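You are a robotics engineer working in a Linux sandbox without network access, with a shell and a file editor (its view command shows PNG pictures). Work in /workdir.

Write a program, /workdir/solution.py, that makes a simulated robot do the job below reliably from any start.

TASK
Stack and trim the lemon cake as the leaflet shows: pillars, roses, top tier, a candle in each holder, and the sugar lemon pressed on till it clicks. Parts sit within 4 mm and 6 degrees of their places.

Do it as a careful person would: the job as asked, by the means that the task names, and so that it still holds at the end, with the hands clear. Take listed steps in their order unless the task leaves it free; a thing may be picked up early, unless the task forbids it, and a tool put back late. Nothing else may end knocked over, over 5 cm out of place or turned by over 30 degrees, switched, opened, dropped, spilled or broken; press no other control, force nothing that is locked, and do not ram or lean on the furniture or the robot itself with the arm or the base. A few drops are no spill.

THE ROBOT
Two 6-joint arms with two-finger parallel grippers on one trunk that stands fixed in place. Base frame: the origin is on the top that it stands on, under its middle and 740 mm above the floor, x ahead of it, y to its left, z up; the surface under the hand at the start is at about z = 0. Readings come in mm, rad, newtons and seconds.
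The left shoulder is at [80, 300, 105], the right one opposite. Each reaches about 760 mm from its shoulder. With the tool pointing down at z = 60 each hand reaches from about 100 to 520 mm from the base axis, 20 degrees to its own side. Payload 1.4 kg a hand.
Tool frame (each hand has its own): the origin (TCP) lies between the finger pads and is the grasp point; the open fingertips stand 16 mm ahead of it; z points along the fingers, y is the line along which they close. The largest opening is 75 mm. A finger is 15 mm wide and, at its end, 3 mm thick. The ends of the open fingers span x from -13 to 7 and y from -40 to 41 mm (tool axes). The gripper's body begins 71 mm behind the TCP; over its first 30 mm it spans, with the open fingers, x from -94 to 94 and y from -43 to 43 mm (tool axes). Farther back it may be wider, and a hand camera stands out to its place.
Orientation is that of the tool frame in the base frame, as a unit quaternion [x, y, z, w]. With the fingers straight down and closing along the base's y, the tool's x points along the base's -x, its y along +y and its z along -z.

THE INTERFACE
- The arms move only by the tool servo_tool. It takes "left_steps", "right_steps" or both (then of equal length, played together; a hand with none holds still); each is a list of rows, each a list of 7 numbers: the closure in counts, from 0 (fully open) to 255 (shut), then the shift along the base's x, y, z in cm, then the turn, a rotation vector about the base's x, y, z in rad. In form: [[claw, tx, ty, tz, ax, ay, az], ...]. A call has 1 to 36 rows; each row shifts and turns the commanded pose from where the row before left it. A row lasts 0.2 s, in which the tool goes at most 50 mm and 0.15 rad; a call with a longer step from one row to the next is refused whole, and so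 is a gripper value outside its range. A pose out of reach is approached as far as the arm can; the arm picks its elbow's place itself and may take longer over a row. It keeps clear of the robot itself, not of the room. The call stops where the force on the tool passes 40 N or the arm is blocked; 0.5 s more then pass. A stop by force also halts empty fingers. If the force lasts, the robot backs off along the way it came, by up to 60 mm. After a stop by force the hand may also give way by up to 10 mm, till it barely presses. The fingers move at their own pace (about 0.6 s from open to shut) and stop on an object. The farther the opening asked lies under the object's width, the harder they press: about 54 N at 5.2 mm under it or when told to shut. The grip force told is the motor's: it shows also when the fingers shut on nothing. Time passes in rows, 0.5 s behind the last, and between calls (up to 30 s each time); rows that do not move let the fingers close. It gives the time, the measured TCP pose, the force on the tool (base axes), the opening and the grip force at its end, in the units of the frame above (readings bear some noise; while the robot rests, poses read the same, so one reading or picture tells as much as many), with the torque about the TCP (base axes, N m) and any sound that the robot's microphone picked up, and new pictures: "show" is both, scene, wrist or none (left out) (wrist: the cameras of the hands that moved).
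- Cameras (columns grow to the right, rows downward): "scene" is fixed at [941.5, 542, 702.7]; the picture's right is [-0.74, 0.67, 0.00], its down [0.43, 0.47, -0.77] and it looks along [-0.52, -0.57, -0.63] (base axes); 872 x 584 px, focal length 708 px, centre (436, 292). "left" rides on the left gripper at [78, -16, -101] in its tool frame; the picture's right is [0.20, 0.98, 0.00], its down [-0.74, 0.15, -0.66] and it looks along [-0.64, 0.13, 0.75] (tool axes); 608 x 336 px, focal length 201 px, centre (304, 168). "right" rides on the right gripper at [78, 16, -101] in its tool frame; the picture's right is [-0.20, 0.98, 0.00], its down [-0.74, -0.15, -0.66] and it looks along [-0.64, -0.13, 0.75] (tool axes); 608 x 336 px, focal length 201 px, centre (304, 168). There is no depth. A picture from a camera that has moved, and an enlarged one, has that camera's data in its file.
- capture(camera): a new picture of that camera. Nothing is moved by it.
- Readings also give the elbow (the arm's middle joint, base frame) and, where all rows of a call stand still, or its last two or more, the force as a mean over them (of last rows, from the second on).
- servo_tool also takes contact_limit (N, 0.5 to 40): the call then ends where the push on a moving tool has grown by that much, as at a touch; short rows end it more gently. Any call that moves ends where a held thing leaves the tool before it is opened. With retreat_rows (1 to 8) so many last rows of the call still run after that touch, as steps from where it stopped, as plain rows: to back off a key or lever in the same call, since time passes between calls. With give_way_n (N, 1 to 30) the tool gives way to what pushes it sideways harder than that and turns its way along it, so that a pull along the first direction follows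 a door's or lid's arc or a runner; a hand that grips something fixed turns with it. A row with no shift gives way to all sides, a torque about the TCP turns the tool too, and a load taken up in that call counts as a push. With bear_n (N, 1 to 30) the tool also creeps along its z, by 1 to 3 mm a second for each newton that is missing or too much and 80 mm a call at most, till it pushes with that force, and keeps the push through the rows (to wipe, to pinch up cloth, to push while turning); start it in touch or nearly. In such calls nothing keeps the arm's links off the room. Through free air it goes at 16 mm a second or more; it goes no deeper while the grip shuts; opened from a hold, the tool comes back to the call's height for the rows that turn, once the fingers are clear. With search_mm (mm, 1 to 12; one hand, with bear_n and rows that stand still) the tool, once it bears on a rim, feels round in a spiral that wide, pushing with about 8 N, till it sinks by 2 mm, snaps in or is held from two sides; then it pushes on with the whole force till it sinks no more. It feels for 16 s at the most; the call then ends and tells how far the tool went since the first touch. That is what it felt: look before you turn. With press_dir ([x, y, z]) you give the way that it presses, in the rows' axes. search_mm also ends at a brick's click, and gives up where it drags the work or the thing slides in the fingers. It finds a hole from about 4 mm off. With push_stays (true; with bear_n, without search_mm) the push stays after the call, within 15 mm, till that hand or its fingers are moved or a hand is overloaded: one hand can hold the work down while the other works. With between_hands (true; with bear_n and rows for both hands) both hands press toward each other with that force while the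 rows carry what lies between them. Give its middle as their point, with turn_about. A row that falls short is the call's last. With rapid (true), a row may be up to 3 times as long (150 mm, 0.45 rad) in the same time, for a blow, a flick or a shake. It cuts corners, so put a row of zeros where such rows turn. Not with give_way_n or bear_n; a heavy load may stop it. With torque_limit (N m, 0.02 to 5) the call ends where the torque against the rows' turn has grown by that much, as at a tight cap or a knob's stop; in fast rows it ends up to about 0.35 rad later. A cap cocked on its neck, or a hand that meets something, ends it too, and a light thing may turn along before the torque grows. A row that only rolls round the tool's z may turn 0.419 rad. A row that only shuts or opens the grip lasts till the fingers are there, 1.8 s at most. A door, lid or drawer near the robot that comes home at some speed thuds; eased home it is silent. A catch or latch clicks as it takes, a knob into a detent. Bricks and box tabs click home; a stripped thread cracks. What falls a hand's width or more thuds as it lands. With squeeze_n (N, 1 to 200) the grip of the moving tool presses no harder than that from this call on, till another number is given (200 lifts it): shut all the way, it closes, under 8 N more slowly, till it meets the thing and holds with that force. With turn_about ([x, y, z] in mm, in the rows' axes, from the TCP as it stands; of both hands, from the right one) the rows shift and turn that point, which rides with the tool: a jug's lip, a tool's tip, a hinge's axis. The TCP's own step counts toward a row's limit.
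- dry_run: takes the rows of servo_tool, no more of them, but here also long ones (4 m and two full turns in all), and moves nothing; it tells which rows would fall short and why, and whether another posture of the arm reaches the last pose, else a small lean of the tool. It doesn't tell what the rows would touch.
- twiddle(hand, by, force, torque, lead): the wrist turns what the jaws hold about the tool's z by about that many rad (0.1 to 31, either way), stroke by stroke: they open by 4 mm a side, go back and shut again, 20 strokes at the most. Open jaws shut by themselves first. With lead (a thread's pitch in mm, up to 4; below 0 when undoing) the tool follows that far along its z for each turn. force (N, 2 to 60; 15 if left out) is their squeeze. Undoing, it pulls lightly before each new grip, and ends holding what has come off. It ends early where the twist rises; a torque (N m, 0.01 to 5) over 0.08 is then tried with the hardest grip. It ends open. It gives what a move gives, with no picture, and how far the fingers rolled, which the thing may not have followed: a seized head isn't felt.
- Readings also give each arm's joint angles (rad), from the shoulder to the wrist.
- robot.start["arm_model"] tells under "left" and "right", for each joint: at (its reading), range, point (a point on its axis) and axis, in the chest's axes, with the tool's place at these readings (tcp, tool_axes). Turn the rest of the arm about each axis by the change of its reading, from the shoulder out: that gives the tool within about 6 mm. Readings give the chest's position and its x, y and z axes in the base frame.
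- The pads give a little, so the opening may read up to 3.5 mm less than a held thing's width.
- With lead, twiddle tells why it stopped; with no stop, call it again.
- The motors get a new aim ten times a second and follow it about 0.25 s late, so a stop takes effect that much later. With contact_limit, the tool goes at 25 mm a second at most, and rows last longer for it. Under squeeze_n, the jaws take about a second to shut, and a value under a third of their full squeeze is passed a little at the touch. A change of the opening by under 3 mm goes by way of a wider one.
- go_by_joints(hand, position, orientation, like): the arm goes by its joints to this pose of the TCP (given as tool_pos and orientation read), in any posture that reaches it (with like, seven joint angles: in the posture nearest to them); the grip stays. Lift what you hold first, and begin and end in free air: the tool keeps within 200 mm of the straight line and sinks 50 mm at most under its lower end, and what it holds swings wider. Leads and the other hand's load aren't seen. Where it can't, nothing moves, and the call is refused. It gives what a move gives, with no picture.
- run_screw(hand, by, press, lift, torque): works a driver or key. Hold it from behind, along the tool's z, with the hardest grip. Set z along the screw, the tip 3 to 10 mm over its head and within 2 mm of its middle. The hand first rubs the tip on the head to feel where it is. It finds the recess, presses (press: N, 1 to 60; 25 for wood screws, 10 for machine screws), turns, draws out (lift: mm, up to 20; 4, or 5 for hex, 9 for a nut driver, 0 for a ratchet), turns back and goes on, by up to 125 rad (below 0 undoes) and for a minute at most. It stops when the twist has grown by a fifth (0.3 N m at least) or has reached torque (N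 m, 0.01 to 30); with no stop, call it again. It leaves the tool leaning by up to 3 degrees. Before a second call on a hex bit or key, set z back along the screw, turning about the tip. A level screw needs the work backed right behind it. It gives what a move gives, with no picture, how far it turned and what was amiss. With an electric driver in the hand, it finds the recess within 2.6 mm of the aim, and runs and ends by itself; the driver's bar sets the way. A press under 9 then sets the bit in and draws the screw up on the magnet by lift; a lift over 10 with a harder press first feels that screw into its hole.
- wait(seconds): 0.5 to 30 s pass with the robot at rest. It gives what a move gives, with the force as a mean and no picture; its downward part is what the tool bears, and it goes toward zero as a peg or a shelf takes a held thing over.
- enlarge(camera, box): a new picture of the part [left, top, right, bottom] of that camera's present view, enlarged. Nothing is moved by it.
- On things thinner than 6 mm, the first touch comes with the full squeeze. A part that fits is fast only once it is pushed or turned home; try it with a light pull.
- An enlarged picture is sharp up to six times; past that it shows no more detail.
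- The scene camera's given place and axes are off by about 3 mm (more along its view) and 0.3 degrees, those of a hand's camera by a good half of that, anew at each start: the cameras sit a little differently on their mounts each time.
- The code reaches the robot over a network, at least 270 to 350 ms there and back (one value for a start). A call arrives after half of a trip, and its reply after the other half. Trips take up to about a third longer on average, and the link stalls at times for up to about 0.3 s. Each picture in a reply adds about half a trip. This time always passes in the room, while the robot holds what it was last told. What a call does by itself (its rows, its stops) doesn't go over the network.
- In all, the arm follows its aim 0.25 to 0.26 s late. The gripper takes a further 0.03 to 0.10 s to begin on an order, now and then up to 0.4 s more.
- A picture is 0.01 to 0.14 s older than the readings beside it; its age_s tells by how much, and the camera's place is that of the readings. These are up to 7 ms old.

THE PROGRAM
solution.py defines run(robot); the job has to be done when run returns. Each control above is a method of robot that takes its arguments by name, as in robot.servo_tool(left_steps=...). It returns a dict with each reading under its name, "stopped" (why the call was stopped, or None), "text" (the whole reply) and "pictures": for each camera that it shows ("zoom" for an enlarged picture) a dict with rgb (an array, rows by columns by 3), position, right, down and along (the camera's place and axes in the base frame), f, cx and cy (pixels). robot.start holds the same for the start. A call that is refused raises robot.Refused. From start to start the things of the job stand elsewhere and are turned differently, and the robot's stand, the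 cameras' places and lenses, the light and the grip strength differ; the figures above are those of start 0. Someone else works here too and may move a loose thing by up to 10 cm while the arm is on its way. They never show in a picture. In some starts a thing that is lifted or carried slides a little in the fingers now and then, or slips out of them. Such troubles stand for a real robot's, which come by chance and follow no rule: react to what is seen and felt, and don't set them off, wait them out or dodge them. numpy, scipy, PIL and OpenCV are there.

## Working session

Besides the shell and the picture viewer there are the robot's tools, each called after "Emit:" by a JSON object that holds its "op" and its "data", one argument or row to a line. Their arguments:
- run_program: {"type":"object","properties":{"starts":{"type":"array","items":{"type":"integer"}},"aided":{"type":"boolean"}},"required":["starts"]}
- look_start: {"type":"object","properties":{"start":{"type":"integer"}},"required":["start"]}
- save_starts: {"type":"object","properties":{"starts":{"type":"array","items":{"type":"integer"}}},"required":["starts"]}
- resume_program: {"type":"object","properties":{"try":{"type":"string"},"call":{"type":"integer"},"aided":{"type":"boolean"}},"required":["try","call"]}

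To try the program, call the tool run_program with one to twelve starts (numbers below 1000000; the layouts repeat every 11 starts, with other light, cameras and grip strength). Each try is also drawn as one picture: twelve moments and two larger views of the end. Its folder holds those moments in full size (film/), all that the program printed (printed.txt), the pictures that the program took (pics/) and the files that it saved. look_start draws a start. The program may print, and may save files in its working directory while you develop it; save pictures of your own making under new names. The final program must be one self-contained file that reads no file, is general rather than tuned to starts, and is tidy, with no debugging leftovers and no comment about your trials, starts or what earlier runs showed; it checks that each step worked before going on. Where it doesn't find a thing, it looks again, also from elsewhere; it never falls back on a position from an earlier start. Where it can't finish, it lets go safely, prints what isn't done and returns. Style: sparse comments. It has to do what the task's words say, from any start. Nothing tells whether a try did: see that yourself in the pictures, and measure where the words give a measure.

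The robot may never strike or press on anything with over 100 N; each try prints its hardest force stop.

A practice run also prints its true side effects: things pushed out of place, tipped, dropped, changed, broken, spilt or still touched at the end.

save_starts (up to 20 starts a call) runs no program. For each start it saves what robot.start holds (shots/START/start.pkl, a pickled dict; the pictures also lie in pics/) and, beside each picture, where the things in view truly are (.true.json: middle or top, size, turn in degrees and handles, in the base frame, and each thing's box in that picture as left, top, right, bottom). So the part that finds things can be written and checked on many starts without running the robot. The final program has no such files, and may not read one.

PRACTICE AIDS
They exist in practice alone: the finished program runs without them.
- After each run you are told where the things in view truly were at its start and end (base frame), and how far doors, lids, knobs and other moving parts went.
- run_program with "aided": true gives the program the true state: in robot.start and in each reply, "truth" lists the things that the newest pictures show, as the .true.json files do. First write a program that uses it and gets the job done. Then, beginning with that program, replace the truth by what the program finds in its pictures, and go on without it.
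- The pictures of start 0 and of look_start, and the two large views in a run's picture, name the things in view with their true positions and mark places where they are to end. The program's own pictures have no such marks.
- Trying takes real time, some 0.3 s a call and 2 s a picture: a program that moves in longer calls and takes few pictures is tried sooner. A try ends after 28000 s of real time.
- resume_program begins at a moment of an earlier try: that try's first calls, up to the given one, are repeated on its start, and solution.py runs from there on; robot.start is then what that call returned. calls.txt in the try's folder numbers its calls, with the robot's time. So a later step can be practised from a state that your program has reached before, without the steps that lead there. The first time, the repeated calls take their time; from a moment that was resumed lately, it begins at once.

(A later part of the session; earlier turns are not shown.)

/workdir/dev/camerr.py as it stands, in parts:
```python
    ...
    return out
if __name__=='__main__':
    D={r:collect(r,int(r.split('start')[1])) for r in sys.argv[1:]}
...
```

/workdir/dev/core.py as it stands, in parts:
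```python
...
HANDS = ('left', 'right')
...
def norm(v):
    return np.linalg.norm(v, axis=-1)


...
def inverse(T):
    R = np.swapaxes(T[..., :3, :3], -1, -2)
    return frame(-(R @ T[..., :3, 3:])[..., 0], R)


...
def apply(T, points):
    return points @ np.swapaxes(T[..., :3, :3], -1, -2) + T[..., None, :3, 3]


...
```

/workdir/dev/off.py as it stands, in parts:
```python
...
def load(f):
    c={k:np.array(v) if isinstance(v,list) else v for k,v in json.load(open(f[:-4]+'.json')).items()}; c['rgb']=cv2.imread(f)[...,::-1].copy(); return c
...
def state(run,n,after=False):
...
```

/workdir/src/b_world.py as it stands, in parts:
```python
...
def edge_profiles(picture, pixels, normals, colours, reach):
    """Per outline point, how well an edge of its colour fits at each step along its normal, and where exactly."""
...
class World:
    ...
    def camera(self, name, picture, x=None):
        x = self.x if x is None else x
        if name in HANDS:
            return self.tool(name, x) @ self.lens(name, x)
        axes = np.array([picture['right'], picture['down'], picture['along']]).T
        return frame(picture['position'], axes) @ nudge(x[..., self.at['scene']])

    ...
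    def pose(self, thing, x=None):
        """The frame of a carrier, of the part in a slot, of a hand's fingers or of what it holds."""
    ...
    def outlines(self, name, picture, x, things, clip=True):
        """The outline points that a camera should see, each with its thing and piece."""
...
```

```bash
cd /workdir && cat dev/log.py dev/dbg.py dev/off.py dev/stats.py dev/skip.py dev/mk.sh dev/build.sh; ls; ls tries 2>/dev/null | tail; ls -d */ 
```

```text
import pickle, time, traceback, copy, os
np.set_printoptions(precision=2, suppress=True, linewidth=200)
_LOG = {'n': 0, 'calls': 0, 't': 0., 't0': time.time()}
def _w(*words):
    f = lambda w: '%.2f' % w if isinstance(w, float) else tag(w) if isinstance(w, Slot) else str(np.array(w)) if isinstance(w, (tuple, list)) else str(w)
    with open('log.txt', 'a') as o: o.write('%4d %5.0f %s\n' % (_LOG['calls'], _LOG['t'], ' '.join(map(f, words))))
Job.note = lambda self, *words: _w(*words)
_observe = World.observe
def _obs(self, name, picture, *a, **k):
    n = _LOG['n'] = _LOG['n'] + 1
    self.last = None
    if _LOG.get('pic') is not picture:
        _LOG['pic'], _LOG['k'] = picture, n
        cv2.imwrite('i%03d.png' % n, picture['rgb'][..., ::-1])
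    before = copy.deepcopy(self)
    r = _observe(self, name, picture, *a, **k)
    cv2.imwrite('o%03d.jpg' % n, overlay(self, picture, str(n)))
    pickle.dump((before.__dict__, name, {q: v for q, v in picture.items() if q != 'rgb'}, _LOG['k'], a, k, self.x), open('s%03d.pkl' % n, 'wb')) if False else None
    d = dict(before.__dict__); d['stock'] = {q: [s.filled for s in v] for q, v in d['stock'].items()}; d['goal'] = {q: [s.filled for s in v] for q, v in d['goal'].items()}; d.pop('rng')
    pickle.dump((d, name, {q: v for q, v in picture.items() if q != 'rgb'}, _LOG['k'], [x for x in a if not isinstance(x, Slot)], self.x), open('s%03d.pkl' % n, 'wb'))
    _w('  obs', n, name, '%.1f' % self.last[4] if self.last else '-')
    return r
World.observe = _obs
_move = Arm.move
def _mv(self, path, speed, learn=1.):
    w, h = self.world, self.hand; q0 = w.q[h].copy(); sag = self.sag.copy()
    r = _move(self, path, speed, learn)
    T = forward(w.base[h], np.array([q0, path[-1], w.q[h]]))[:, :3, 3]
    f = lambda v, k='%.0f': ' '.join(k % x for x in v)
    with open('moves.txt', 'a') as o:
        o.write('%d %s L%.1f | want %s | miss %s | dq %s | eq %s | sag %s | F %s\n' % (_LOG['calls'], h[0], learn, f(T[1] - T[0], '%.1f'), f(T[2] - T[1], '%.1f'), f((path[-1] - q0) * 1000), f((w.q[h] - path[-1]) * 1000), f(sag * 1000), f(self.reply[h + '_ft_force'])))
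    return r
Arm.move = _mv
class _Counted:
    def __init__(s, r): s._r = r; s.start = r.start; s.Refused = r.Refused
    def __getattr__(s, n):
        def f(**k):
            r = getattr(s._r, n)(**k); _LOG['calls'] += 1; _LOG['t'] = r.get('time', _LOG['t'])
            extra = [l for l in r['text'].split('\n') if not l.startswith(('left_', 'right_', 'time', 'chest', 'left joints', 'right joints'))]
            if n == 'servo_tool' and (r['stopped'] or extra): _w('  REPLY', r['stopped'], ' | '.join(extra)[:300])
            return r
        return f
_run = run
def run(robot):
    try:
        _run(_Counted(robot))
    except Exception:
        print(traceback.format_exc()[-700:])
    print('real %.0f s' % (time.time() - _LOG['t0']))


def overlay(world, picture, label='', scale=1.):
    im = cv2.resize(picture['rgb'][..., ::-1], None, fx=scale, fy=scale, interpolation=cv2.INTER_CUBIC)
    if getattr(world, 'last', None):
        lines, things, res, found, _ = world.last
        for p, f in zip(lines['pixels'], found):
            c = (0, 255, 0) if f > .1 else (0, 0, 255)
            cv2.circle(im, tuple(int(v) for v in ((p + .5) * scale - .5) * 16), 14, c, -1, cv2.LINE_AA, 4)
    cv2.putText(im, label, (4, 14), 0, .45, (255, 0, 255), 1)
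    return im


def tag(t):
    if isinstance(t, Slot):
        return '%s@%s%d,%d' % (t.kind[:3], t.carrier[:2], *t.local[:2, 3])
    return t if isinstance(t, str) else 'held'


def brief(seen):
    return ' '.join('%s:%.2f/%d' % (tag(k), *v) for k, v in seen.items())
import sys,json,glob,pickle,time; sys.path.insert(0,'/workdir/dev')
from core import *
exec(open('/workdir/dev/dbg.py').read())
np.set_printoptions(precision=2,suppress=True,linewidth=200)
def load(f):
    c={k:np.array(v) if isinstance(v,list) else v for k,v in json.load(open(f[:-4]+'.json')).items()}; c['rgb']=cv2.imread(f)[...,::-1].copy(); return c
def start(s): return pickle.load(open(f'/workdir/shots/{s}/start.pkl','rb'))
def truth(s):
    T=json.load(open(f'/workdir/shots/{s}/pics/000_scene.true.json'))['things']; g=lambda n:[t for t in T if t['name']==n]
    f=lambda n:np.r_[np.mean([t['centre'] for t in g(n)],0)[:2],np.radians(g(n)[0]['yaw'])]
    return dict(cake=f('bottom cake tier'),block=f('cake pillar'),tray=f('sugar rose'))
def fake(S,h,c,w):
    T=frame(c['position'],np.array([c['right'],c['down'],c['along']]).T)@inverse(camera_mount(h)); r=dict(S)
    r[h+'_tool_pos']=T[:3,3]; r[h+'_orientation']=Rotation.from_matrix(T[:3,:3]).as_quat(); r[h+'_grip_width']=w; return r
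def sheet(ims,cols,out='/workdir/v/a.png'):
    h=max(i.shape[0] for i in ims); w=max(i.shape[1] for i in ims); M=np.zeros(((len(ims)+cols-1)//cols*h,cols*w,3),np.uint8)
    for k,i in enumerate(ims): M[k//cols*h:k//cols*h+i.shape[0],k%cols*w:k%cols*w+i.shape[1]]=i
    cv2.imwrite(out,M)
def state(run,n,after=False):
    import os
    d=glob.glob(f'/workdir/runs/{run}*')[0]; W,name,pic,k,args,x=pickle.load(open(f'{d}/s{n:03d}.pkl','rb'))
    w=World(start(0)); stock,goal=W.pop('stock'),W.pop('goal'); w.__dict__.update(W)
    for mine,flags in ((w.stock,stock),(w.goal,goal)):
        for q in mine:
            for s,f in zip(mine[q],flags[q]): s.filled=f
    pic['rgb']=cv2.imread(f'{d}/i{k:03d}.png')[...,::-1].copy()
    if after: w.x=x
    return w,name,pic,args
import sys,glob,re,numpy as np
nums=lambda l:[float(x) for x in re.findall(r'-?\d+\.?\d*',l)]
for d in sorted(sum([glob.glob(f'/workdir/runs/{a}*') for a in sys.argv[1:]],[])):
    o=d.split('/')[-1]+':'; last=None
    for l in open(d+'/log.txt'):
        w=l.split()
        if len(w)<3: continue
        if w[2]=='ROUTE':
            o+=(' | '+w[3] if w[3]!=last else '')+' %s%d'%(w[4][0],float(w[6]))+('(%d)'%float(w[5]) if float(w[5])>8 else ''); last=w[3]
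        elif w[2]=='entered':
            m=nums(l.split('entered')[1]); o+='!' if m[2]>3 else '~' if np.hypot(*m[:2])>1.6 else ''
        elif w[2]=='placed' and ('None' in l or nums(l.split('placed')[1])[0]<.6): o+='[p%s]'%('-' if 'None' in l else '%.1f/%d'%tuple(nums(l.split('placed')[1])[:2]))
        elif w[2]=='REPLY': o+='{%s}'%' '.join(w[3:]).replace('None ','')[:70]
        elif w[2]=='TROUBLE': o+='<%s %s>'%(w[0],' '.join(w[3:]))
        elif w[2]=='travel' and float(w[4])>8: o+='[lack %d]'%float(w[4])
    print(o)

_fill = Job.fill
def _f(self, kind):
    if kind == 'rose' and self.world.pose('cake')[1, 3] > -65: return
    _fill(self, kind)
Job.fill = _f
#!/bin/bash
# mk.sh exp.py -> solution.py = program + exp (own run) + logging
cd /workdir; bash dev/build.sh "$@" dev/dbg.py dev/log.py
#!/bin/bash
# build.sh [extra files...] -> solution.py ; dev/core.py is always the plain program
cd /workdir; cat src/[a-z]_*.py > dev/core.py; cat dev/core.py "$@" > solution.py
dev
pics
runs
shots
solution.py
src
start0
v
dev/
pics/
runs/
shots/
src/
start0/
v/
```

```bash
cd /workdir && ls runs; python dev/stats.py 015; d=$(ls -d runs/015*5); echo $d; tail -60 $d/log.txt
```

```text
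002_start1
003_start1
004_start1
005_start1
006_start2
007_start4
008_start0
008_start3
008_start5
009_start2
009_start3
009_start5
010_start0
010_start1
011_start0
012_start5
013_start5
014_start2
014_start3
014_start5
015_start12
015_start2
015_start4
015_start5
015_start12: | pillar l55 r55 r55 l35 r55 | tier r65~ | holder l55 l35 l45 l35 | candle l50[p-] l40[p-] l45 l35 | lemon r65(9){heard: snap}
015_start2: | pillar r60 r45 r60
015_start4: | pillar r45 r30 r50 r35 | tier r40 | holder l45 r45 l45 r45 l45 l45 | candle l55 l55 l45[p-] l45 | lemon r55{heard: snap}
015_start5: | pillar r50 r40 r40 r30 | rose l40(19) r60(14) l40(20) r70(15)[p-] l40 r45 l35 l40 r45 l40 | tier r40 | holder l50 r40 l50 r35 l50 l50 | candle l60[p-] l60 l55[p-] l55[p-] | lemon r55!!!!
runs/015_start5
 685  1171 hover [0.4  0.06 0.8 ]
 686  1173 entered [ 0.25  0.   -0.52] [ 3.3 -3.   1.7]
 687  1174 seated [-0.17 -0.46  0.49] [-2.7  1.2 -1.6]
 688  1174   obs 217 left 2.2
 688  1174 look left 0.89 262.00 1 25.00
 692  1181   obs 218 left 1.8
 692  1181 look left 1.00 31.00 1 0
 692  1181 placed None
 692  1181 ROUTE lemon right 5.91 55.00 lem@bl3,-100 lem@ti0,0
 692  1181 travel left 0.00
 693  1188 travel right 1.76
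 695  1192   obs 219 right 2.5
 695  1192 look right 0.96 113.00 1 0
 697  1194   obs 220 right 1.3
 697  1194 look right 0.91 86.00 1 0
 701  1199 at grasp [0.76 0.32 1.05]
 703  1200   obs 221 right 0.9
 703  1200 look right 0.93 119.00 1 0
 703  1200 grasped 26.50 [ 0.66 -0.36  4.29] 0.00
 704  1203 lifted [-0.08  0.   -1.97] 26.50 [-0.5  0.2 -1.1]
 705  1205 place 4.43
 705  1205 travel right 0.00
 707  1211   obs 222 right 3.3
 707  1211 look right 0.95 100.00 1 21.00
 709  1214   obs 223 right 2.6
 709  1214 look right 0.81 244.00 1 17.00
 709  1214 hover [1.33 0.61 7.36]
 713  1218   obs 224 right 2.2
 713  1218 look right 0.83 252.00 1 24.00
 713  1218 hover [ 0.73 -0.29 -1.6 ]
 715  1221 entered [2.24 0.92 4.28] [ 0.7 -1.   0.7]
 716  1221   obs 225 right 3.9
 716  1221 look right 0.86 248.00 1 22.00
 718  1223   obs 226 right 2.6
 718  1223 look right 0.83 245.00 1 22.00
 718  1223 hover [ 1.56 -0.78  1.05]
 722  1227   obs 227 right 1.5
 722  1227 look right 0.84 245.00 1 21.00
 722  1227 hover [ 0.84  0.21 -1.89]
 726  1231   obs 228 right 4.5
 726  1231 look right 0.85 254.00 1 22.00
 726  1231 hover [ 0.74  0.2  -1.19]
 728  1234 entered [1.43 0.32 4.3 ] [-2.3 -3.5 -0.2]
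 729  1234   obs 229 right 4.8
 729  1234 look right 0.84 243.00 1 22.00
 731  1236   obs 230 right 1.6
 731  1236 look right 0.83 240.00 1 22.00
 731  1236 hover [ 0.34 -0.55  0.54]
 733  1239 entered [1.87 0.35 5.69] [0.  0.1 2.7]
 734  1239   obs 231 right 1.7
 734  1239 look right 0.84 253.00 1 21.00
 736  1241   obs 232 right 2.1
 736  1241 look right 0.83 242.00 1 21.00
 736  1241 hover [ 0.76 -0.92  2.31]
 740  1245   obs 233 right 1.9
 740  1245 look right 0.84 249.00 1 22.00
 740  1245 hover [ 0.12 -0.6   1.3 ]
 742  1249 entered [-0.55  0.55  3.74] [-2.1 -1.1  0.3]
 743  1249   obs 234 right 2.1
 743  1249 look right 0.82 248.00 1 24.00
```

```bash
cd /workdir && for d in runs/015*4 runs/015*12; do echo $d; tail -32 $d/log.txt; done; cat shots/4/pics/000_scene.true.json | head -c 1500
```

```text
runs/015_start4
 472   790 press 8 [-0.58  1.44 -0.5 ] [0.3 0.2 2. ] 
right_elbow: [161.4, -258.2, 354.9]
right joints allow a turn about the tool's z of: [2.793, -1.396]
chest position: [-0.2, 0.0, 105.1]
chest axes: [[1.0, 0.0, 0.0], [0.0, 1.0, 0.0], [0.0, 0.0, 1.0]]
 473   792 press 12 [-0.36  2.16 -0.77] [ 1.2 -0.9  3. ] 
right_elbow: [161.9, -262.7, 356.1]
right joints allow a turn about the tool's z of: [2.793, -1.396]
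chest position: [-0.2, 0.0, 105.1]
chest axes: [[1.0, 0.0, 0.0], [0.0, 1.0, 0.0], [0.0, 0.0, 1.0]]
 474   794 press 16 [ 0.66  3.88 -1.17] [-0.1 -2.   5.3] elbow: [161.9, -262.7, 356.1]
right joints allow a turn about the tool's z of: [2.793, -1.396]
chest position: [-0.2, 0.0, 105.1]
chest axes: [[1.0, 0.0, 0.0001], [0.0, 1.0, 0.0], [-0.0001, 0.0, 1.0]]
 475   796 press 20 [-0.06  3.94 -1.42] [ 0.7 -1.4  5.8] elbow: [156.7, -263.9, 355.6]
right joints allow a turn about the tool's z of: [2.793, -1.396]
chest position: [-0.2, 0.0, 105.1]
chest axes: [[1.0, 0.0, 0.0001], [0.0, 1.0, 0.0], [-0.0001, 0.0, 1.0]]
 476   798 press 24 [ 0.14  5.02 -2.1 ] [-2.9 -2.7  5.3] elbow: [154.8, -265.0, 356.2]
right joints allow a turn about the tool's z of: [2.793, -1.396]
chest position: [-0.2, 0.0, 105.1]
chest axes: [[1.0, 0.0, 0.0001], [0.0, 1.0, 0.0], [-0.0001, 0.0, 1.0]]
 477   801 press 28 [ 0.33  5.65 -1.92] [ 1.5 -1.4  7.2] elbow: [152.2, -265.3, 355.5]
right joints allow a turn about the tool's z of: [2.793, -1.396]
chest position: [-0.2, 0.0, 105.1]
chest axes: [[1.0, 0.0, 0.0001], [0.0, 1.0, 0.0], [-0.0001, 0.0, 1.0]]
 479   803   obs 148 right 6.4
 479   803 look right 0.71 237.00 1 26.00
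 483   809   obs 149 right 5.1
 483   809 look right 0.96 55.00 1 0
 483   809 placed [ 1. 14.]
 483   809 travel right 0.00
runs/015_start12
chest position: [-0.1, -0.1, 104.8]
chest axes: [[1.0, 0.0, 0.0], [0.0, 1.0, 0.0], [0.0, 0.0, 1.0]]
 470   765 press 8 [0.38 1.65 0.54] [-1.  -0.3  2.4] right_elbow: [202.7, -219.6, 328.1]
right joints allow a turn about the tool's z of: [2.618, -1.571]
chest position: [-0.1, -0.1, 104.8]
chest axes: [[1.0, 0.0, 0.0], [0.0, 1.0, 0.0], [0.0, 0.0, 1.0]]
 471   766 press 12 [-0.12  1.8   0.69] [2.5 0.3 4.4] right_elbow: [202.7, -219.8, 329.6]
right joints allow a turn about the tool's z of: [2.618, -1.571]
chest position: [-0.1, -0.1, 104.8]
chest axes: [[1.0, 0.0, 0.0], [0.0, 1.0, 0.0], [0.0, 0.0, 1.0]]
 472   768 press 16 [-0.26  2.57 -0.01] [-0.1 -0.9  3.9] lbow: [202.7, -219.8, 329.6]
right joints allow a turn about the tool's z of: [2.618, -1.571]
chest position: [-0.1, -0.1, 104.8]
chest axes: [[1.0, 0.0, 0.0001], [0.0, 1.0, 0.0], [-0.0001, 0.0, 1.0]]
 473   771 press 20 [ 0.07  3.77 -0.55] [-2.5 -0.9  2. ] right_elbow: [198.5, -218.1, 327.8]
right joints allow a turn about the tool's z of: [2.618, -1.571]
chest position: [-0.1, -0.1, 104.8]
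chest axes: [[1.0, 0.0, 0.0], [0.0, 1.0, 0.0], [0.0, 0.0, 1.0]]
 474   773 press 24 [-0.28  3.93 -0.36] [-0.3 -0.5  4. ] lbow: [200.1, -221.2, 329.7]
right joints allow a turn about the tool's z of: [2.618, -1.571]
chest position: [-0.1, -0.1, 104.8]
chest axes: [[1.0, 0.0, 0.0001], [0.0, 1.0, 0.0], [-0.0001, 0.0, 1.0]]
 475   775 press 28 [-0.67  4.37 -0.49] [0.1 0.  5.3] lbow: [197.4, -221.9, 330.1]
right joints allow a turn about the tool's z of: [2.618, -1.571]
chest position: [-0.1, -0.1, 104.8]
chest axes: [[1.0, 0.0, 0.0001], [0.0, 1.0, 0.0], [-0.0001, 0.0, 1.0]]
 477   778   obs 142 right 7.5
 477   778 look right 0.84 238.00 1 22.00
 481   783   obs 143 right 5.4
 481   783 look right 0.95 118.00 1 0
 481   783 placed [ 1. 23.]
 481   783 travel right 0.00
{"time_s": 0.0, "things": [{"name": "bottom cake tier", "centre": [489.0, -43.0, 33.0], "size": [210.0, 210.0, 66.0], "yaw": 73.0, "tilt": 0, "foot_top_z": [0.0, 66.0], "box": [358, 266, 491, 392]}, {"name": "cake pillar", "centre": [427.0, -294.0, 49.0], "size": [21.0, 21.0, 85.0], "yaw": 101.0, "tilt": 0, "foot_top_z": [7.0, 92.0], "box": [264, 394, 282, 416]}, {"name": "cake pillar", "centre": [417.0, -240.0, 49.0], "size": [21.0, 21.0, 85.0], "yaw": 101.0, "tilt": 0, "foot_top_z": [7.0, 92.0]}, {"name": "cake pillar", "centre": [368.0, -306.0, 49.0], "size": [21.0, 21.0, 85.0], "yaw": 101.0, "tilt": 0, "foot_top_z": [7.0, 92.0], "box": [234, 381, 248, 396]}, {"name": "cake pillar", "centre": [358.0, -252.0, 49.0], "size": [21.0, 21.0, 85.0], "yaw": 101.0, "tilt": 0, "foot_top_z": [7.0, 92.0]}, {"name": "sugar rose", "centre": [539.0, 196.0, 25.0], "size": [24.0, 24.0, 36.0], "yaw": 101.0, "tilt": 0, "foot_top_z": [7.0, 43.0], "box": [531, 242, 546, 255]}, {"name": "sugar rose", "centre": [526.0, 265.0, 25.0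], "size": [24.0, 24.0, 36.0], "yaw": 101.0, "tilt": 0, "foot_top_z": [7.0, 43.0], "box": [548, 216, 562, 229]}, {"name": "sugar rose", "centre": [513.0, 334.0, 25.0], "size": [24.0, 24.0, 36.0], "yaw": 101.0, "tilt": 0, "foot_top_z": [7.0, 43.0], "box": [563, 192, 577, 204]}, {"name": "sugar rose", "centre": [490.0, 187.0, 25.0], "size": [24.0, 24.0, 36.0], "yaw": 101.0, "tilt": 0, "foot_top_z": [7.0, 43.0], "box": [505, 232, 519, 245]}, {"name": "sugar rose", "centre"
```

```bash
cd /workdir && cat dev/tile.py; d=runs/015_start5; python dev/tile.py v/a.png 2 1.3 $d/o221.jpg $d/o222.jpg $d/o224.jpg $d/o225.jpg $d/o230.jpg $d/o231.jpg
```

```text
import sys,cv2,numpy as np
out,cols,scale=sys.argv[1],int(sys.argv[2]),float(sys.argv[3])
ims=[]
for f in sys.argv[4:]:
    im=cv2.imread(f); im=cv2.resize(im,None,fx=scale,fy=scale,interpolation=cv2.INTER_AREA if scale<1 else cv2.INTER_CUBIC)
    cv2.putText(im,f.split('/')[-1][:-4],(4,16),0,0.5,(0,0,255),1); ims.append(im)
h=max(i.shape[0] for i in ims); w=max(i.shape[1] for i in ims)
rows=(len(ims)+cols-1)//cols
M=np.zeros((rows*h,cols*w,3),np.uint8)
for k,i in enumerate(ims): M[k//cols*h:k//cols*h+i.shape[0],k%cols*w:k%cols*w+i.shape[1]]=i
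cv2.imwrite(out,M)
```

View /workdir/v/a.png

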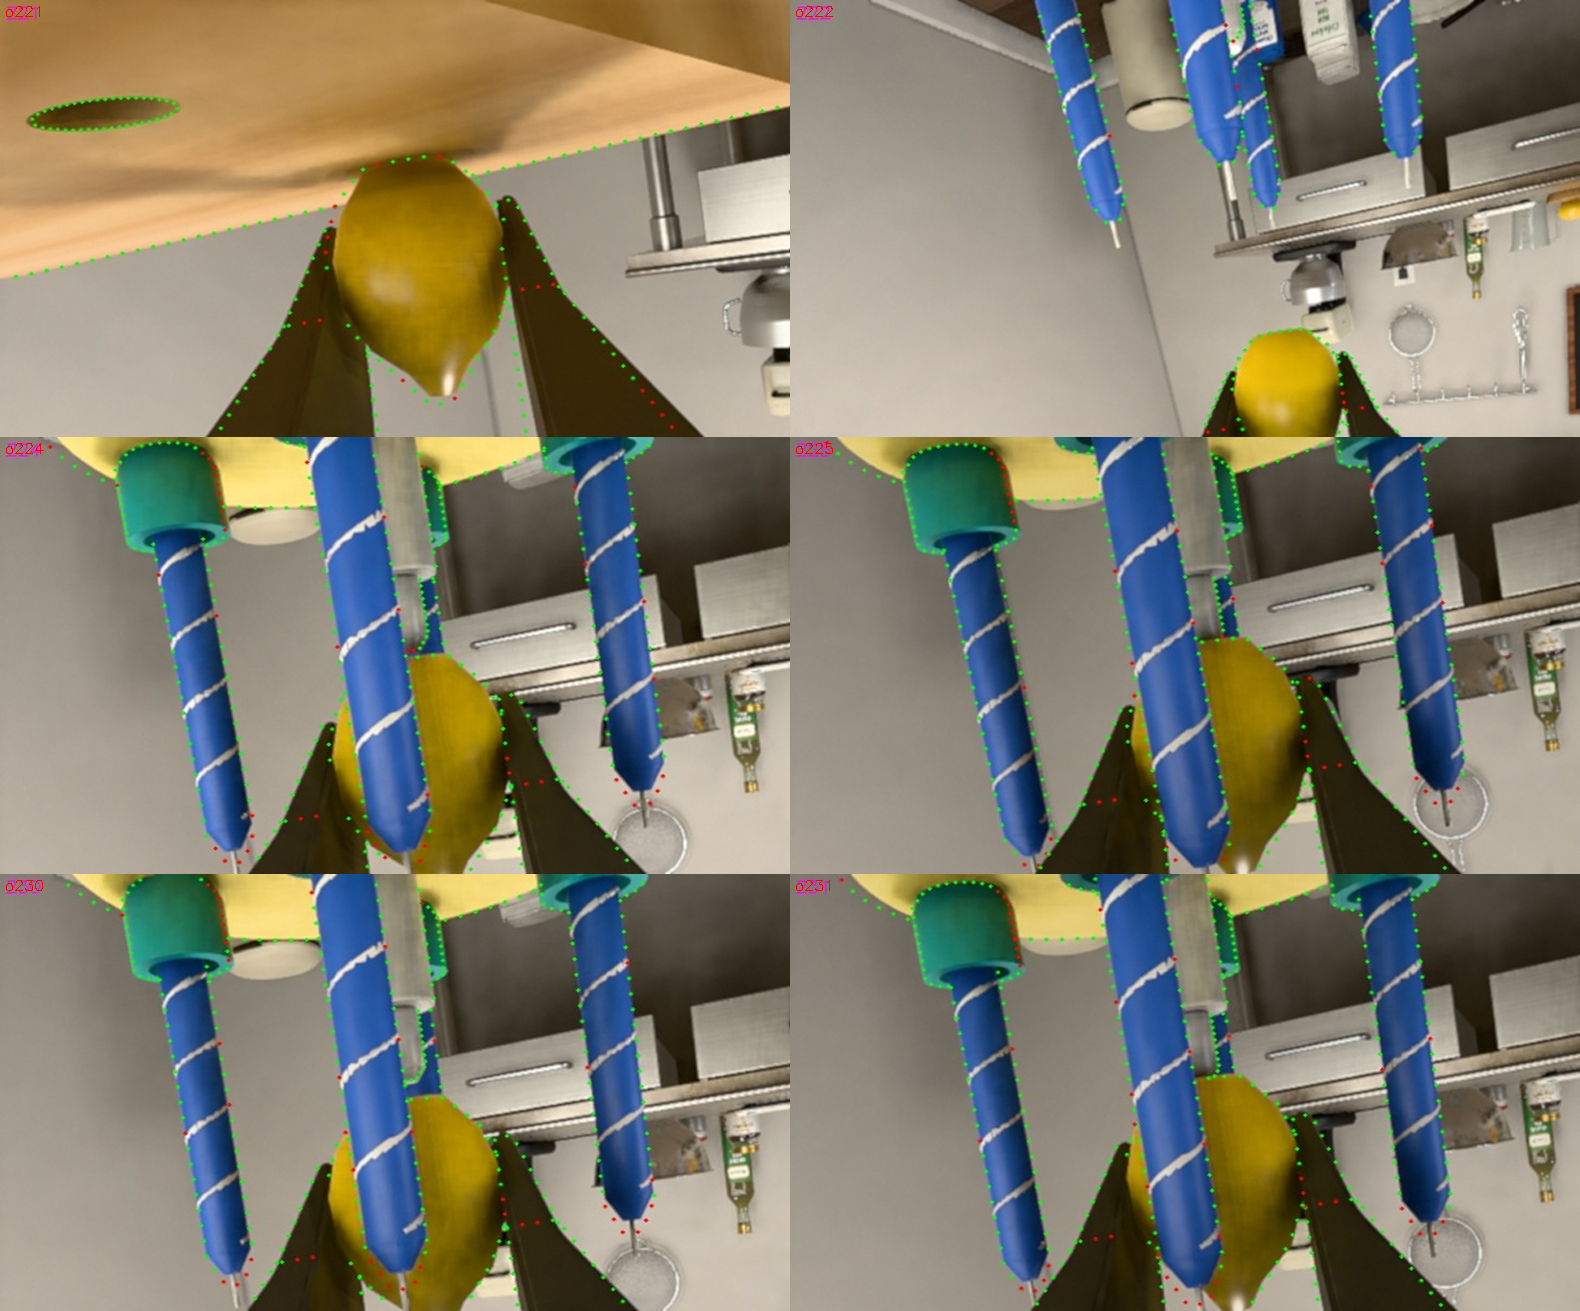

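```bash
cd /workdir && cat > dev/shapes.py <<'EOF'
# residual of each piece's outline (mm) against the elevation of its normal
from off import *
import collections
def residuals(w,name,pic,reach=12):
    things=w.things(name); lines=w.outlines(name,pic,w.x,things)
    if lines is None: return []
    fit,where=edge_profiles(pic,lines['pixels'],lines['normals'],lines['colours'],reach)
    match=fit*np.exp(-.5*(where/8)**2); b=match.argmax(1); r=np.arange(len(b))
    res=where[r,b]*lines['seen'][:,2]/pic['f']; ok=match[r,b]>.15
    view=inverse(w.camera(name,pic)); out=[]
    seen=lines['seen']; n=np.c_[lines['normals'],-(lines['normals']*seen[:,:2]).sum(1)/seen[:,2]]; res=res/norm(n); n/=norm(n)[:,None]
    for k in np.unique(lines['thing']):
        th,pieces=things[k]; T=view@w.pose(th); rows=(lines['thing']==k)&ok
        loc=apply(inverse(T),seen[rows]); nl=n[rows]@T[:3,:3]
        kind=th.kind+'@'+th.carrier if isinstance(th,Slot) else 'held '+w.held[name][0] if isinstance(th,tuple) else 'fingers' if th in HANDS else th
        for p,m,e,c,sc,sl in zip(loc,nl,res[rows],lines['colours'][rows],pic['f']/seen[rows,2],lines['slop'][rows]): out.append((kind,c,sl,*p,*m,e,sc))
    return out
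if __name__=='__main__':
    rows=[]
    for run in sys.argv[1:]:
        d=glob.glob(f'/workdir/runs/{run}*')[0]
        for f in sorted(glob.glob(d+'/s*.pkl')):
            n=int(f[-7:-4]); w,name,pic,args=state(run,n,True)
            if name=='scene': continue
            rows+=[(run,n)+r for r in residuals(w,name,pic)]
    pickle.dump(rows,open('/workdir/v/res.pkl','wb')); print(len(rows))
EOF
cd dev && time python shapes.py 015_start5 015_start4 015_start12
cat > shapes2.py <<'EOF'
import pickle,numpy as np,collections
R=pickle.load(open('/workdir/v/res.pkl','rb')); G=collections.defaultdict(list)
for r in R:
    if r[2] in('fingers','tray','block') or r[3]=='dark' or r[-1]<2.5: continue
    x,y,z,nx,ny,nz,e=r[5:12]; G[r[2].split('@')[0].replace('held ','')+' '+r[3]+' '+r[2]].append((np.hypot(x,y),z,np.degrees(np.arcsin(np.clip(nz,-1,1))),e))
for k in sorted(G):
    a=np.array(G[k]); print(k,len(a))
    key=np.c_[np.round(a[:,1]/4)*4,np.round(a[:,2]/30)*30]; o=''
    for u in np.unique(key,axis=0):
        s=(key==u).all(1)
        if s.sum()>max(12,len(a)/150): o+=' z%d/%d°r%.1f:%+.2f'%(np.median(a[s,1]),u[1],np.median(a[s,0]),np.median(a[s,3]))
    print('   ',o)
EOF
python shapes2.py
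```

```text
180891
cake yellow cake 3101
     z5/-30°r89.0:-2.45 z5/0°r89.0:-0.27 z7/0°r89.0:+0.61 z11/0°r89.0:-1.04 z15/0°r89.0:-1.03 z20/0°r89.0:-1.07 z24/0°r89.0:-1.01 z28/0°r89.0:-0.87 z32/0°r89.0:-0.92 z36/0°r89.0:-0.90 z40/0°r89.0:-1.55 z44/0°r89.0:-1.49 z48/0°r89.0:-1.04 z51/0°r89.0:-0.78 z55/0°r89.0:-0.90 z59/0°r89.0:-0.82 z60/30°r89.0:-0.41 z64/30°r87.3:-0.28 z64/60°r87.3:+0.21 z66/90°r83.0:+0.10 z66/60°r83.0:+0.44 z66/90°r83.0:+0.24
candle blue candle@tier 5052
     z12/0°r4.0:-0.12 z16/0°r4.0:-0.21 z19/0°r4.0:-0.12 z24/0°r4.0:-0.11 z28/0°r4.0:-0.12 z31/0°r4.0:-0.12 z36/0°r4.0:-0.15 z39/0°r4.0:-0.14 z44/0°r4.0:-0.10 z47/0°r4.0:-0.08 z52/0°r4.0:-0.10 z55/0°r4.0:-0.10 z58/0°r4.0:-0.26 z60/30°r3.4:-0.39 z62/30°r2.2:-0.42 z64/90°r1.5:-1.93
candle blue candle@tray 3891
     z20/0°r4.0:-0.09 z24/0°r4.0:-0.11 z28/0°r4.0:-0.12 z31/0°r4.0:-0.12 z35/0°r4.0:-0.10 z39/0°r4.0:-0.11 z43/0°r4.0:-0.09 z47/0°r4.0:-0.09 z52/0°r4.0:-0.09 z56/0°r4.0:-0.07 z58/0°r4.0:-0.05 z60/30°r3.3:+0.41 z63/30°r1.9:+0.26 z64/60°r1.5:+0.22
candle blue held candle 1438
     z0/-60°r2.0:-0.02 z1/-30°r3.5:+0.08 z4/0°r4.0:-0.10 z7/0°r4.0:-0.11 z11/0°r4.0:-0.09 z15/0°r4.0:-0.10 z19/0°r4.0:-0.09 z24/0°r4.0:-0.08 z28/0°r4.0:-0.08 z32/0°r4.0:-0.06 z35/0°r4.0:-0.07 z39/0°r4.0:-0.03 z43/0°r4.0:-0.16 z47/0°r4.0:-0.24
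holder teal held holder 4411
     z-18/-60°r0.8:-0.28 z-17/-60°r0.8:-0.25 z-15/-30°r1.6:+0.00 z-13/-30°r2.4:-0.03 z-11/0°r2.5:-0.09 z-8/0°r2.5:-0.09 z-3/0°r2.5:-0.04 z0/-90°r6.0:-0.05 z0/-60°r6.0:+0.03 z1/-30°r7.1:+0.48 z-1/0°r2.5:-0.08 z4/0°r7.8:+0.03 z8/0°r7.8:-0.44 z11/0°r7.8:-1.16 z13/60°r7.8:+0.30 z13/90°r7.8:-0.01
holder teal holder@tier 9386
     z0/-90°r6.0:+0.10 z0/-60°r6.0:+0.41 z1/-30°r7.2:+0.46 z2/0°r7.8:-0.01 z2/-30°r7.8:+0.12 z4/0°r7.8:+0.20 z8/0°r7.8:+0.31 z11/0°r7.8:+0.47 z13/30°r7.8:+0.42 z13/60°r7.8:+0.27 z13/90°r7.8:+0.13
holder teal holder@tray 2199
     z0/-90°r6.0:+0.12 z0/-60°r6.0:+0.61 z1/-30°r7.3:+0.79 z2/0°r7.8:+0.17 z2/-30°r7.8:+0.53 z4/0°r7.8:+0.42 z8/0°r7.8:+0.41 z11/0°r7.8:+0.51 z13/30°r7.8:+0.40 z13/60°r7.8:+0.24 z13/90°r7.8:+0.07
lemon yellow held lemon 465
     z0/-90°r7.0:+0.17 z1/-30°r8.2:+0.03 z4/-30°r11.5:-0.34 z7/-30°r13.2:-0.31 z10/-30°r14.2:+1.78 z12/0°r14.7:-0.43 z24/30°r12.8:-0.28 z27/30°r11.2:+0.03 z31/30°r8.3:-0.37 z35/30°r5.1:-0.56
lemon yellow lemon@block 494
     z0/-90°r7.0:+0.85 z0/-60°r7.0:-0.56 z1/-30°r8.2:-0.28 z4/-30°r11.3:-0.62 z7/-30°r13.1:-0.76 z12/0°r14.6:-0.80 z15/0°r14.8:-0.79 z20/0°r14.3:-0.49 z24/30°r13.0:-0.63 z28/30°r10.9:-0.39 z31/30°r7.8:-0.86 z35/30°r4.5:-1.09 z38/30°r2.3:-1.84
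lemon yellow lemon@tier 37
    
pillar white held pillar 4827
     z-28/-30°r2.0:+0.37 z-23/-30°r3.7:+0.66 z-21/-30°r4.6:+0.10 z-19/0°r4.9:-0.25 z-16/0°r4.9:-0.12 z-12/0°r4.9:-0.07 z-8/0°r4.9:+0.05 z-4/0°r4.9:+0.19 z0/-90°r10.5:-0.05 z0/-60°r10.5:-0.05 z0/-30°r10.5:-0.06 z0/0°r10.5:+0.00 z3/0°r10.5:+0.06 z4/30°r10.2:+0.03 z7/0°r8.3:-0.20 z6/30°r8.8:-0.11 z12/0°r8.3:-0.25 z16/0°r8.2:-0.17 z19/0°r8.1:-0.07 z24/0°r8.0:+0.00 z27/0°r8.0:+0.10 z32/0°r7.9:+0.21 z36/0°r7.8:-0.10 z39/0°r7.7:-0.72 z45/-90°r7.6:-0.07 z44/-60°r7.6:-0.12 z45/-30°r7.7:+0.39 z42/0°r7.7:-0.75 z46/-30°r8.4:+0.76
pillar white pillar@block 4681
     z0/-60°r10.5:-0.33 z0/-30°r10.5:-0.18 z0/0°r10.5:-0.08 z3/0°r10.5:-0.02 z4/30°r10.4:-0.04 z8/0°r8.3:-0.27 z6/30°r8.8:-0.26 z12/0°r8.3:-0.35 z15/0°r8.2:-0.25 z20/0°r8.1:-0.15 z24/0°r8.0:-0.05 z27/0°r8.0:+0.04 z32/0°r7.9:+0.14 z36/0°r7.8:+0.17 z39/0°r7.7:+0.23 z45/-90°r7.6:-0.33 z45/-60°r7.6:-0.57 z45/-30°r7.6:+0.44 z42/0°r7.7:+0.29 z48/-30°r9.4:+0.06 z51/0°r10.5:+0.12 z54/0°r10.5:+0.09 z55/30°r10.5:+0.01 z55/60°r10.5:+0.17 z55/90°r10.5:-0.02
pillar white pillar@cake 9571
     z0/-90°r10.5:-0.65 z0/-60°r10.5:-0.30 z0/-30°r10.5:-0.22 z0/0°r10.5:-0.12 z3/0°r10.5:-0.06 z4/30°r10.1:-0.08 z8/0°r8.3:-0.51 z6/30°r8.7:-0.28 z12/0°r8.3:-0.39 z15/0°r8.2:-0.31 z19/0°r8.1:-0.17 z24/0°r8.0:-0.12 z27/0°r8.0:-0.01 z32/0°r7.9:+0.04 z35/0°r7.8:+0.17 z39/0°r7.7:+0.25 z45/-90°r7.6:-0.31 z45/-60°r7.6:-0.67 z45/-30°r7.8:+0.45 z42/0°r7.7:+0.31 z48/-30°r9.4:+0.05 z51/0°r10.5:+0.05 z54/0°r10.5:+0.09 z55/30°r10.5:+0.05 z55/60°r10.5:+0.06 z55/90°r10.5:+0.14
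rose green held rose 991
     z0/-90°r5.0:+0.27 z1/-60°r7.8:+0.61 z2/-30°r9.5:+0.23 z2/-60°r9.5:+0.42 z2/-30°r9.5:+0.29 z2/0°r9.5:+0.65 z3/30°r9.5:-2.28 z3/60°r9.5:-0.10 z2/90°r9.5:+0.36
rose green rose@cake 1204
     z0/-90°r5.0:+0.45 z1/-60°r8.0:+0.76 z2/-30°r9.5:+0.63 z2/0°r9.5:+0.36 z2/-60°r9.5:+0.50 z2/-30°r9.5:+0.56 z2/0°r9.5:+1.10 z3/30°r9.5:-1.48 z3/60°r9.5:-0.75 z3/90°r9.5:+0.19
rose green rose@tray 1489
     z0/-90°r5.0:+0.46 z1/-60°r8.9:+0.88 z2/-30°r9.5:+0.72 z2/0°r9.5:+1.07 z2/-60°r9.5:+0.62 z2/-30°r9.5:+0.57 z2/0°r9.5:+1.03 z3/30°r9.5:-2.32 z3/60°r9.5:-1.01
rose pink held rose 2608
     z3/-90°r8.0:-0.17 z3/-60°r8.0:-0.15 z4/-30°r8.8:+0.52 z6/-30°r10.6:+0.34 z8/0°r11.2:+0.07 z12/0°r8.3:+0.43 z11/60°r11.8:-0.29 z11/90°r11.8:-0.11 z16/0°r4.2:+0.41 z17/30°r4.2:+0.03 z14/60°r8.3:+0.17 z17/90°r4.2:+0.19 z18/60°r4.2:+0.02 z18/90°r4.2:+0.04
rose pink rose@cake 3373
     z3/-90°r8.0:-0.20 z3/-60°r8.0:+0.00 z4/-30°r9.0:+0.37 z6/-30°r10.9:+0.44 z8/0°r11.3:+0.55 z11/0°r8.3:+0.57 z11/30°r11.8:-0.37 z11/60°r11.8:-0.21 z11/90°r11.8:-0.08 z16/0°r4.2:+0.87 z14/30°r8.3:+0.12 z14/60°r8.3:+0.12 z14/90°r8.3:+0.23 z18/60°r4.2:+0.07 z18/90°r4.2:+0.11
rose pink rose@tray 4653
     z3/-90°r8.0:-0.09 z3/-60°r8.0:+0.25 z4/-30°r8.9:+0.73 z6/-30°r10.9:+0.57 z8/0°r11.3:+0.55 z11/0°r8.3:+0.45 z11/30°r11.8:-0.57 z11/60°r11.8:-0.34 z11/90°r11.8:+0.03 z15/0°r4.2:+0.65 z14/30°r8.3:-0.09 z14/60°r8.3:-0.09 z17/90°r4.2:+0.23 z18/60°r4.2:-0.14 z18/90°r4.2:+0.06
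rose white held rose 963
     z-18/-60°r0.8:-0.25 z-17/-60°r0.8:-0.21 z-15/-30°r1.6:+0.12 z-13/-30°r2.4:+0.19 z-11/0°r2.5:+0.02 z-7/0°r2.5:-0.01 z-4/0°r2.5:-0.05 z-1/0°r2.5:+0.33
tier white held tier 478
     z0/-60°r58.0:-0.17 z0/-30°r58.0:-0.29 z0/0°r58.0:+0.31 z3/0°r58.0:+0.41 z3/30°r58.0:+0.08 z48/0°r7.0:-0.07 z51/0°r7.0:-0.25 z55/0°r7.0:-1.06 z60/0°r7.0:-2.58 z64/0°r7.0:-3.04
tier white tier@block 586
     z0/-90°r58.0:-0.63 z0/-60°r58.0:-0.24 z0/-30°r58.0:-0.33 z0/0°r58.0:+0.23 z3/0°r58.0:+0.11 z3/30°r58.0:-0.25 z3/60°r58.0:+0.84 z48/0°r7.0:-0.07 z51/0°r7.0:-0.07 z55/0°r7.0:-0.10 z59/0°r7.0:-0.05 z64/0°r7.0:-0.07 z72/0°r4.2:+1.26 z76/0°r4.2:-0.02 z78/0°r4.2:-0.13 z81/30°r3.3:+0.58
tier white tier@cake 7599
     z0/-30°r58.0:-0.78 z0/0°r58.0:-0.27 z3/0°r58.0:-0.15 z3/30°r58.0:-0.18 z45/0°r7.0:-0.18 z48/0°r7.0:-0.21 z52/0°r7.0:-0.15 z56/0°r7.0:-0.07 z59/0°r7.0:+0.01 z63/0°r7.0:+0.03 z67/0°r7.0:+0.03 z72/0°r4.2:-0.11 z71/30°r7.0:+0.01 z71/60°r7.0:+0.04 z71/90°r7.0:+0.11 z75/0°r4.2:-0.13 z79/0°r4.2:-0.14 z80/30°r3.4:+0.45 z82/60°r2.5:+0.72 z81/90°r2.5:+0.66 z82/60°r2.5:+0.72 z82/90°r2.5:+0.73
tier yellow held tier 374
     z2/-60°r50.0:-2.36 z3/-30°r50.0:-2.63 z3/0°r50.0:-1.51 z7/0°r50.0:-0.57 z11/0°r50.0:-0.61 z15/0°r50.0:-0.63 z19/0°r50.0:-1.08 z24/0°r50.0:-0.87 z28/0°r50.0:-0.66 z32/0°r50.0:-0.22 z35/0°r50.0:-0.47 z40/0°r50.0:-0.52 z41/30°r50.0:-0.59 z43/30°r48.8:-0.66 z43/60°r48.8:-0.45 z45/90°r46.0:-1.67
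tier yellow tier@block 534
     z3/-30°r50.0:-2.56 z3/0°r50.0:-0.74 z7/0°r50.0:+0.14 z12/0°r50.0:-0.55 z16/0°r50.0:-0.86 z20/0°r50.0:-1.01 z24/0°r50.0:-0.95 z27/0°r50.0:-0.56 z31/0°r50.0:-0.54 z35/0°r50.0:-0.49 z40/0°r50.0:-0.93 z41/30°r50.0:-0.84 z43/30°r48.8:-0.92 z43/60°r48.8:-0.64 z45/90°r46.0:-0.36
tier yellow tier@cake 4818
     z3/-30°r50.0:-2.79 z3/0°r50.0:-1.29 z8/0°r50.0:-0.16 z12/0°r50.0:-0.76 z16/0°r50.0:-0.99 z19/0°r50.0:-1.72 z23/0°r50.0:-1.47 z27/0°r50.0:-1.01 z31/0°r50.0:-0.93 z35/0°r50.0:-0.83 z40/0°r50.0:-1.01 z41/30°r50.0:-1.02 z43/30°r48.8:-1.04 z43/60°r48.8:-0.35 z45/90°r46.0:-0.17
real	0m33.032s
user	0m29.985s
sys	0m2.800s
```

```bash
cd /workdir && grep -h -B1 "pin lemon" runs/015*/log.txt runs/014*/log.txt; python dev/tile.py v/a.png 3 0.6 runs/015_start{4,5,12}/o005.jpg runs/015_start4/i14{1,2,3}.png runs/015_start4/i14{7,8,9}.png
```

```text
   8     7   obs 5 scene 0.1
   8     7 pin lemon 1.00 40.00 [-0.17 -0.15 -0.  ]
--
   8     8   obs 5 scene 0.1
   8     8 pin lemon 0.95 40.00 [-0.27  0.37  0.  ]
--
   8     7   obs 5 scene 0.1
   8     7 pin lemon 1.00 40.00 [-0.76 -0.23 -0.  ]
--
   8     7   obs 5 scene 0.1
   8     7 pin lemon 1.00 40.00 [ 0.31 -0.21 -0.  ]
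--
   8     8   obs 5 scene 0.1
   8     8 pin lemon 0.95 40.00 [-0.26  0.37  0.  ]
--
   8     7   obs 5 scene 0.1
   8     7 pin lemon 1.00 40.00 [-0.68 -0.46 -0.  ]
--
   8     7   obs 5 scene 0.1
   8     7 pin lemon 1.00 40.00 [ 0.3  -0.21 -0.  ]
```

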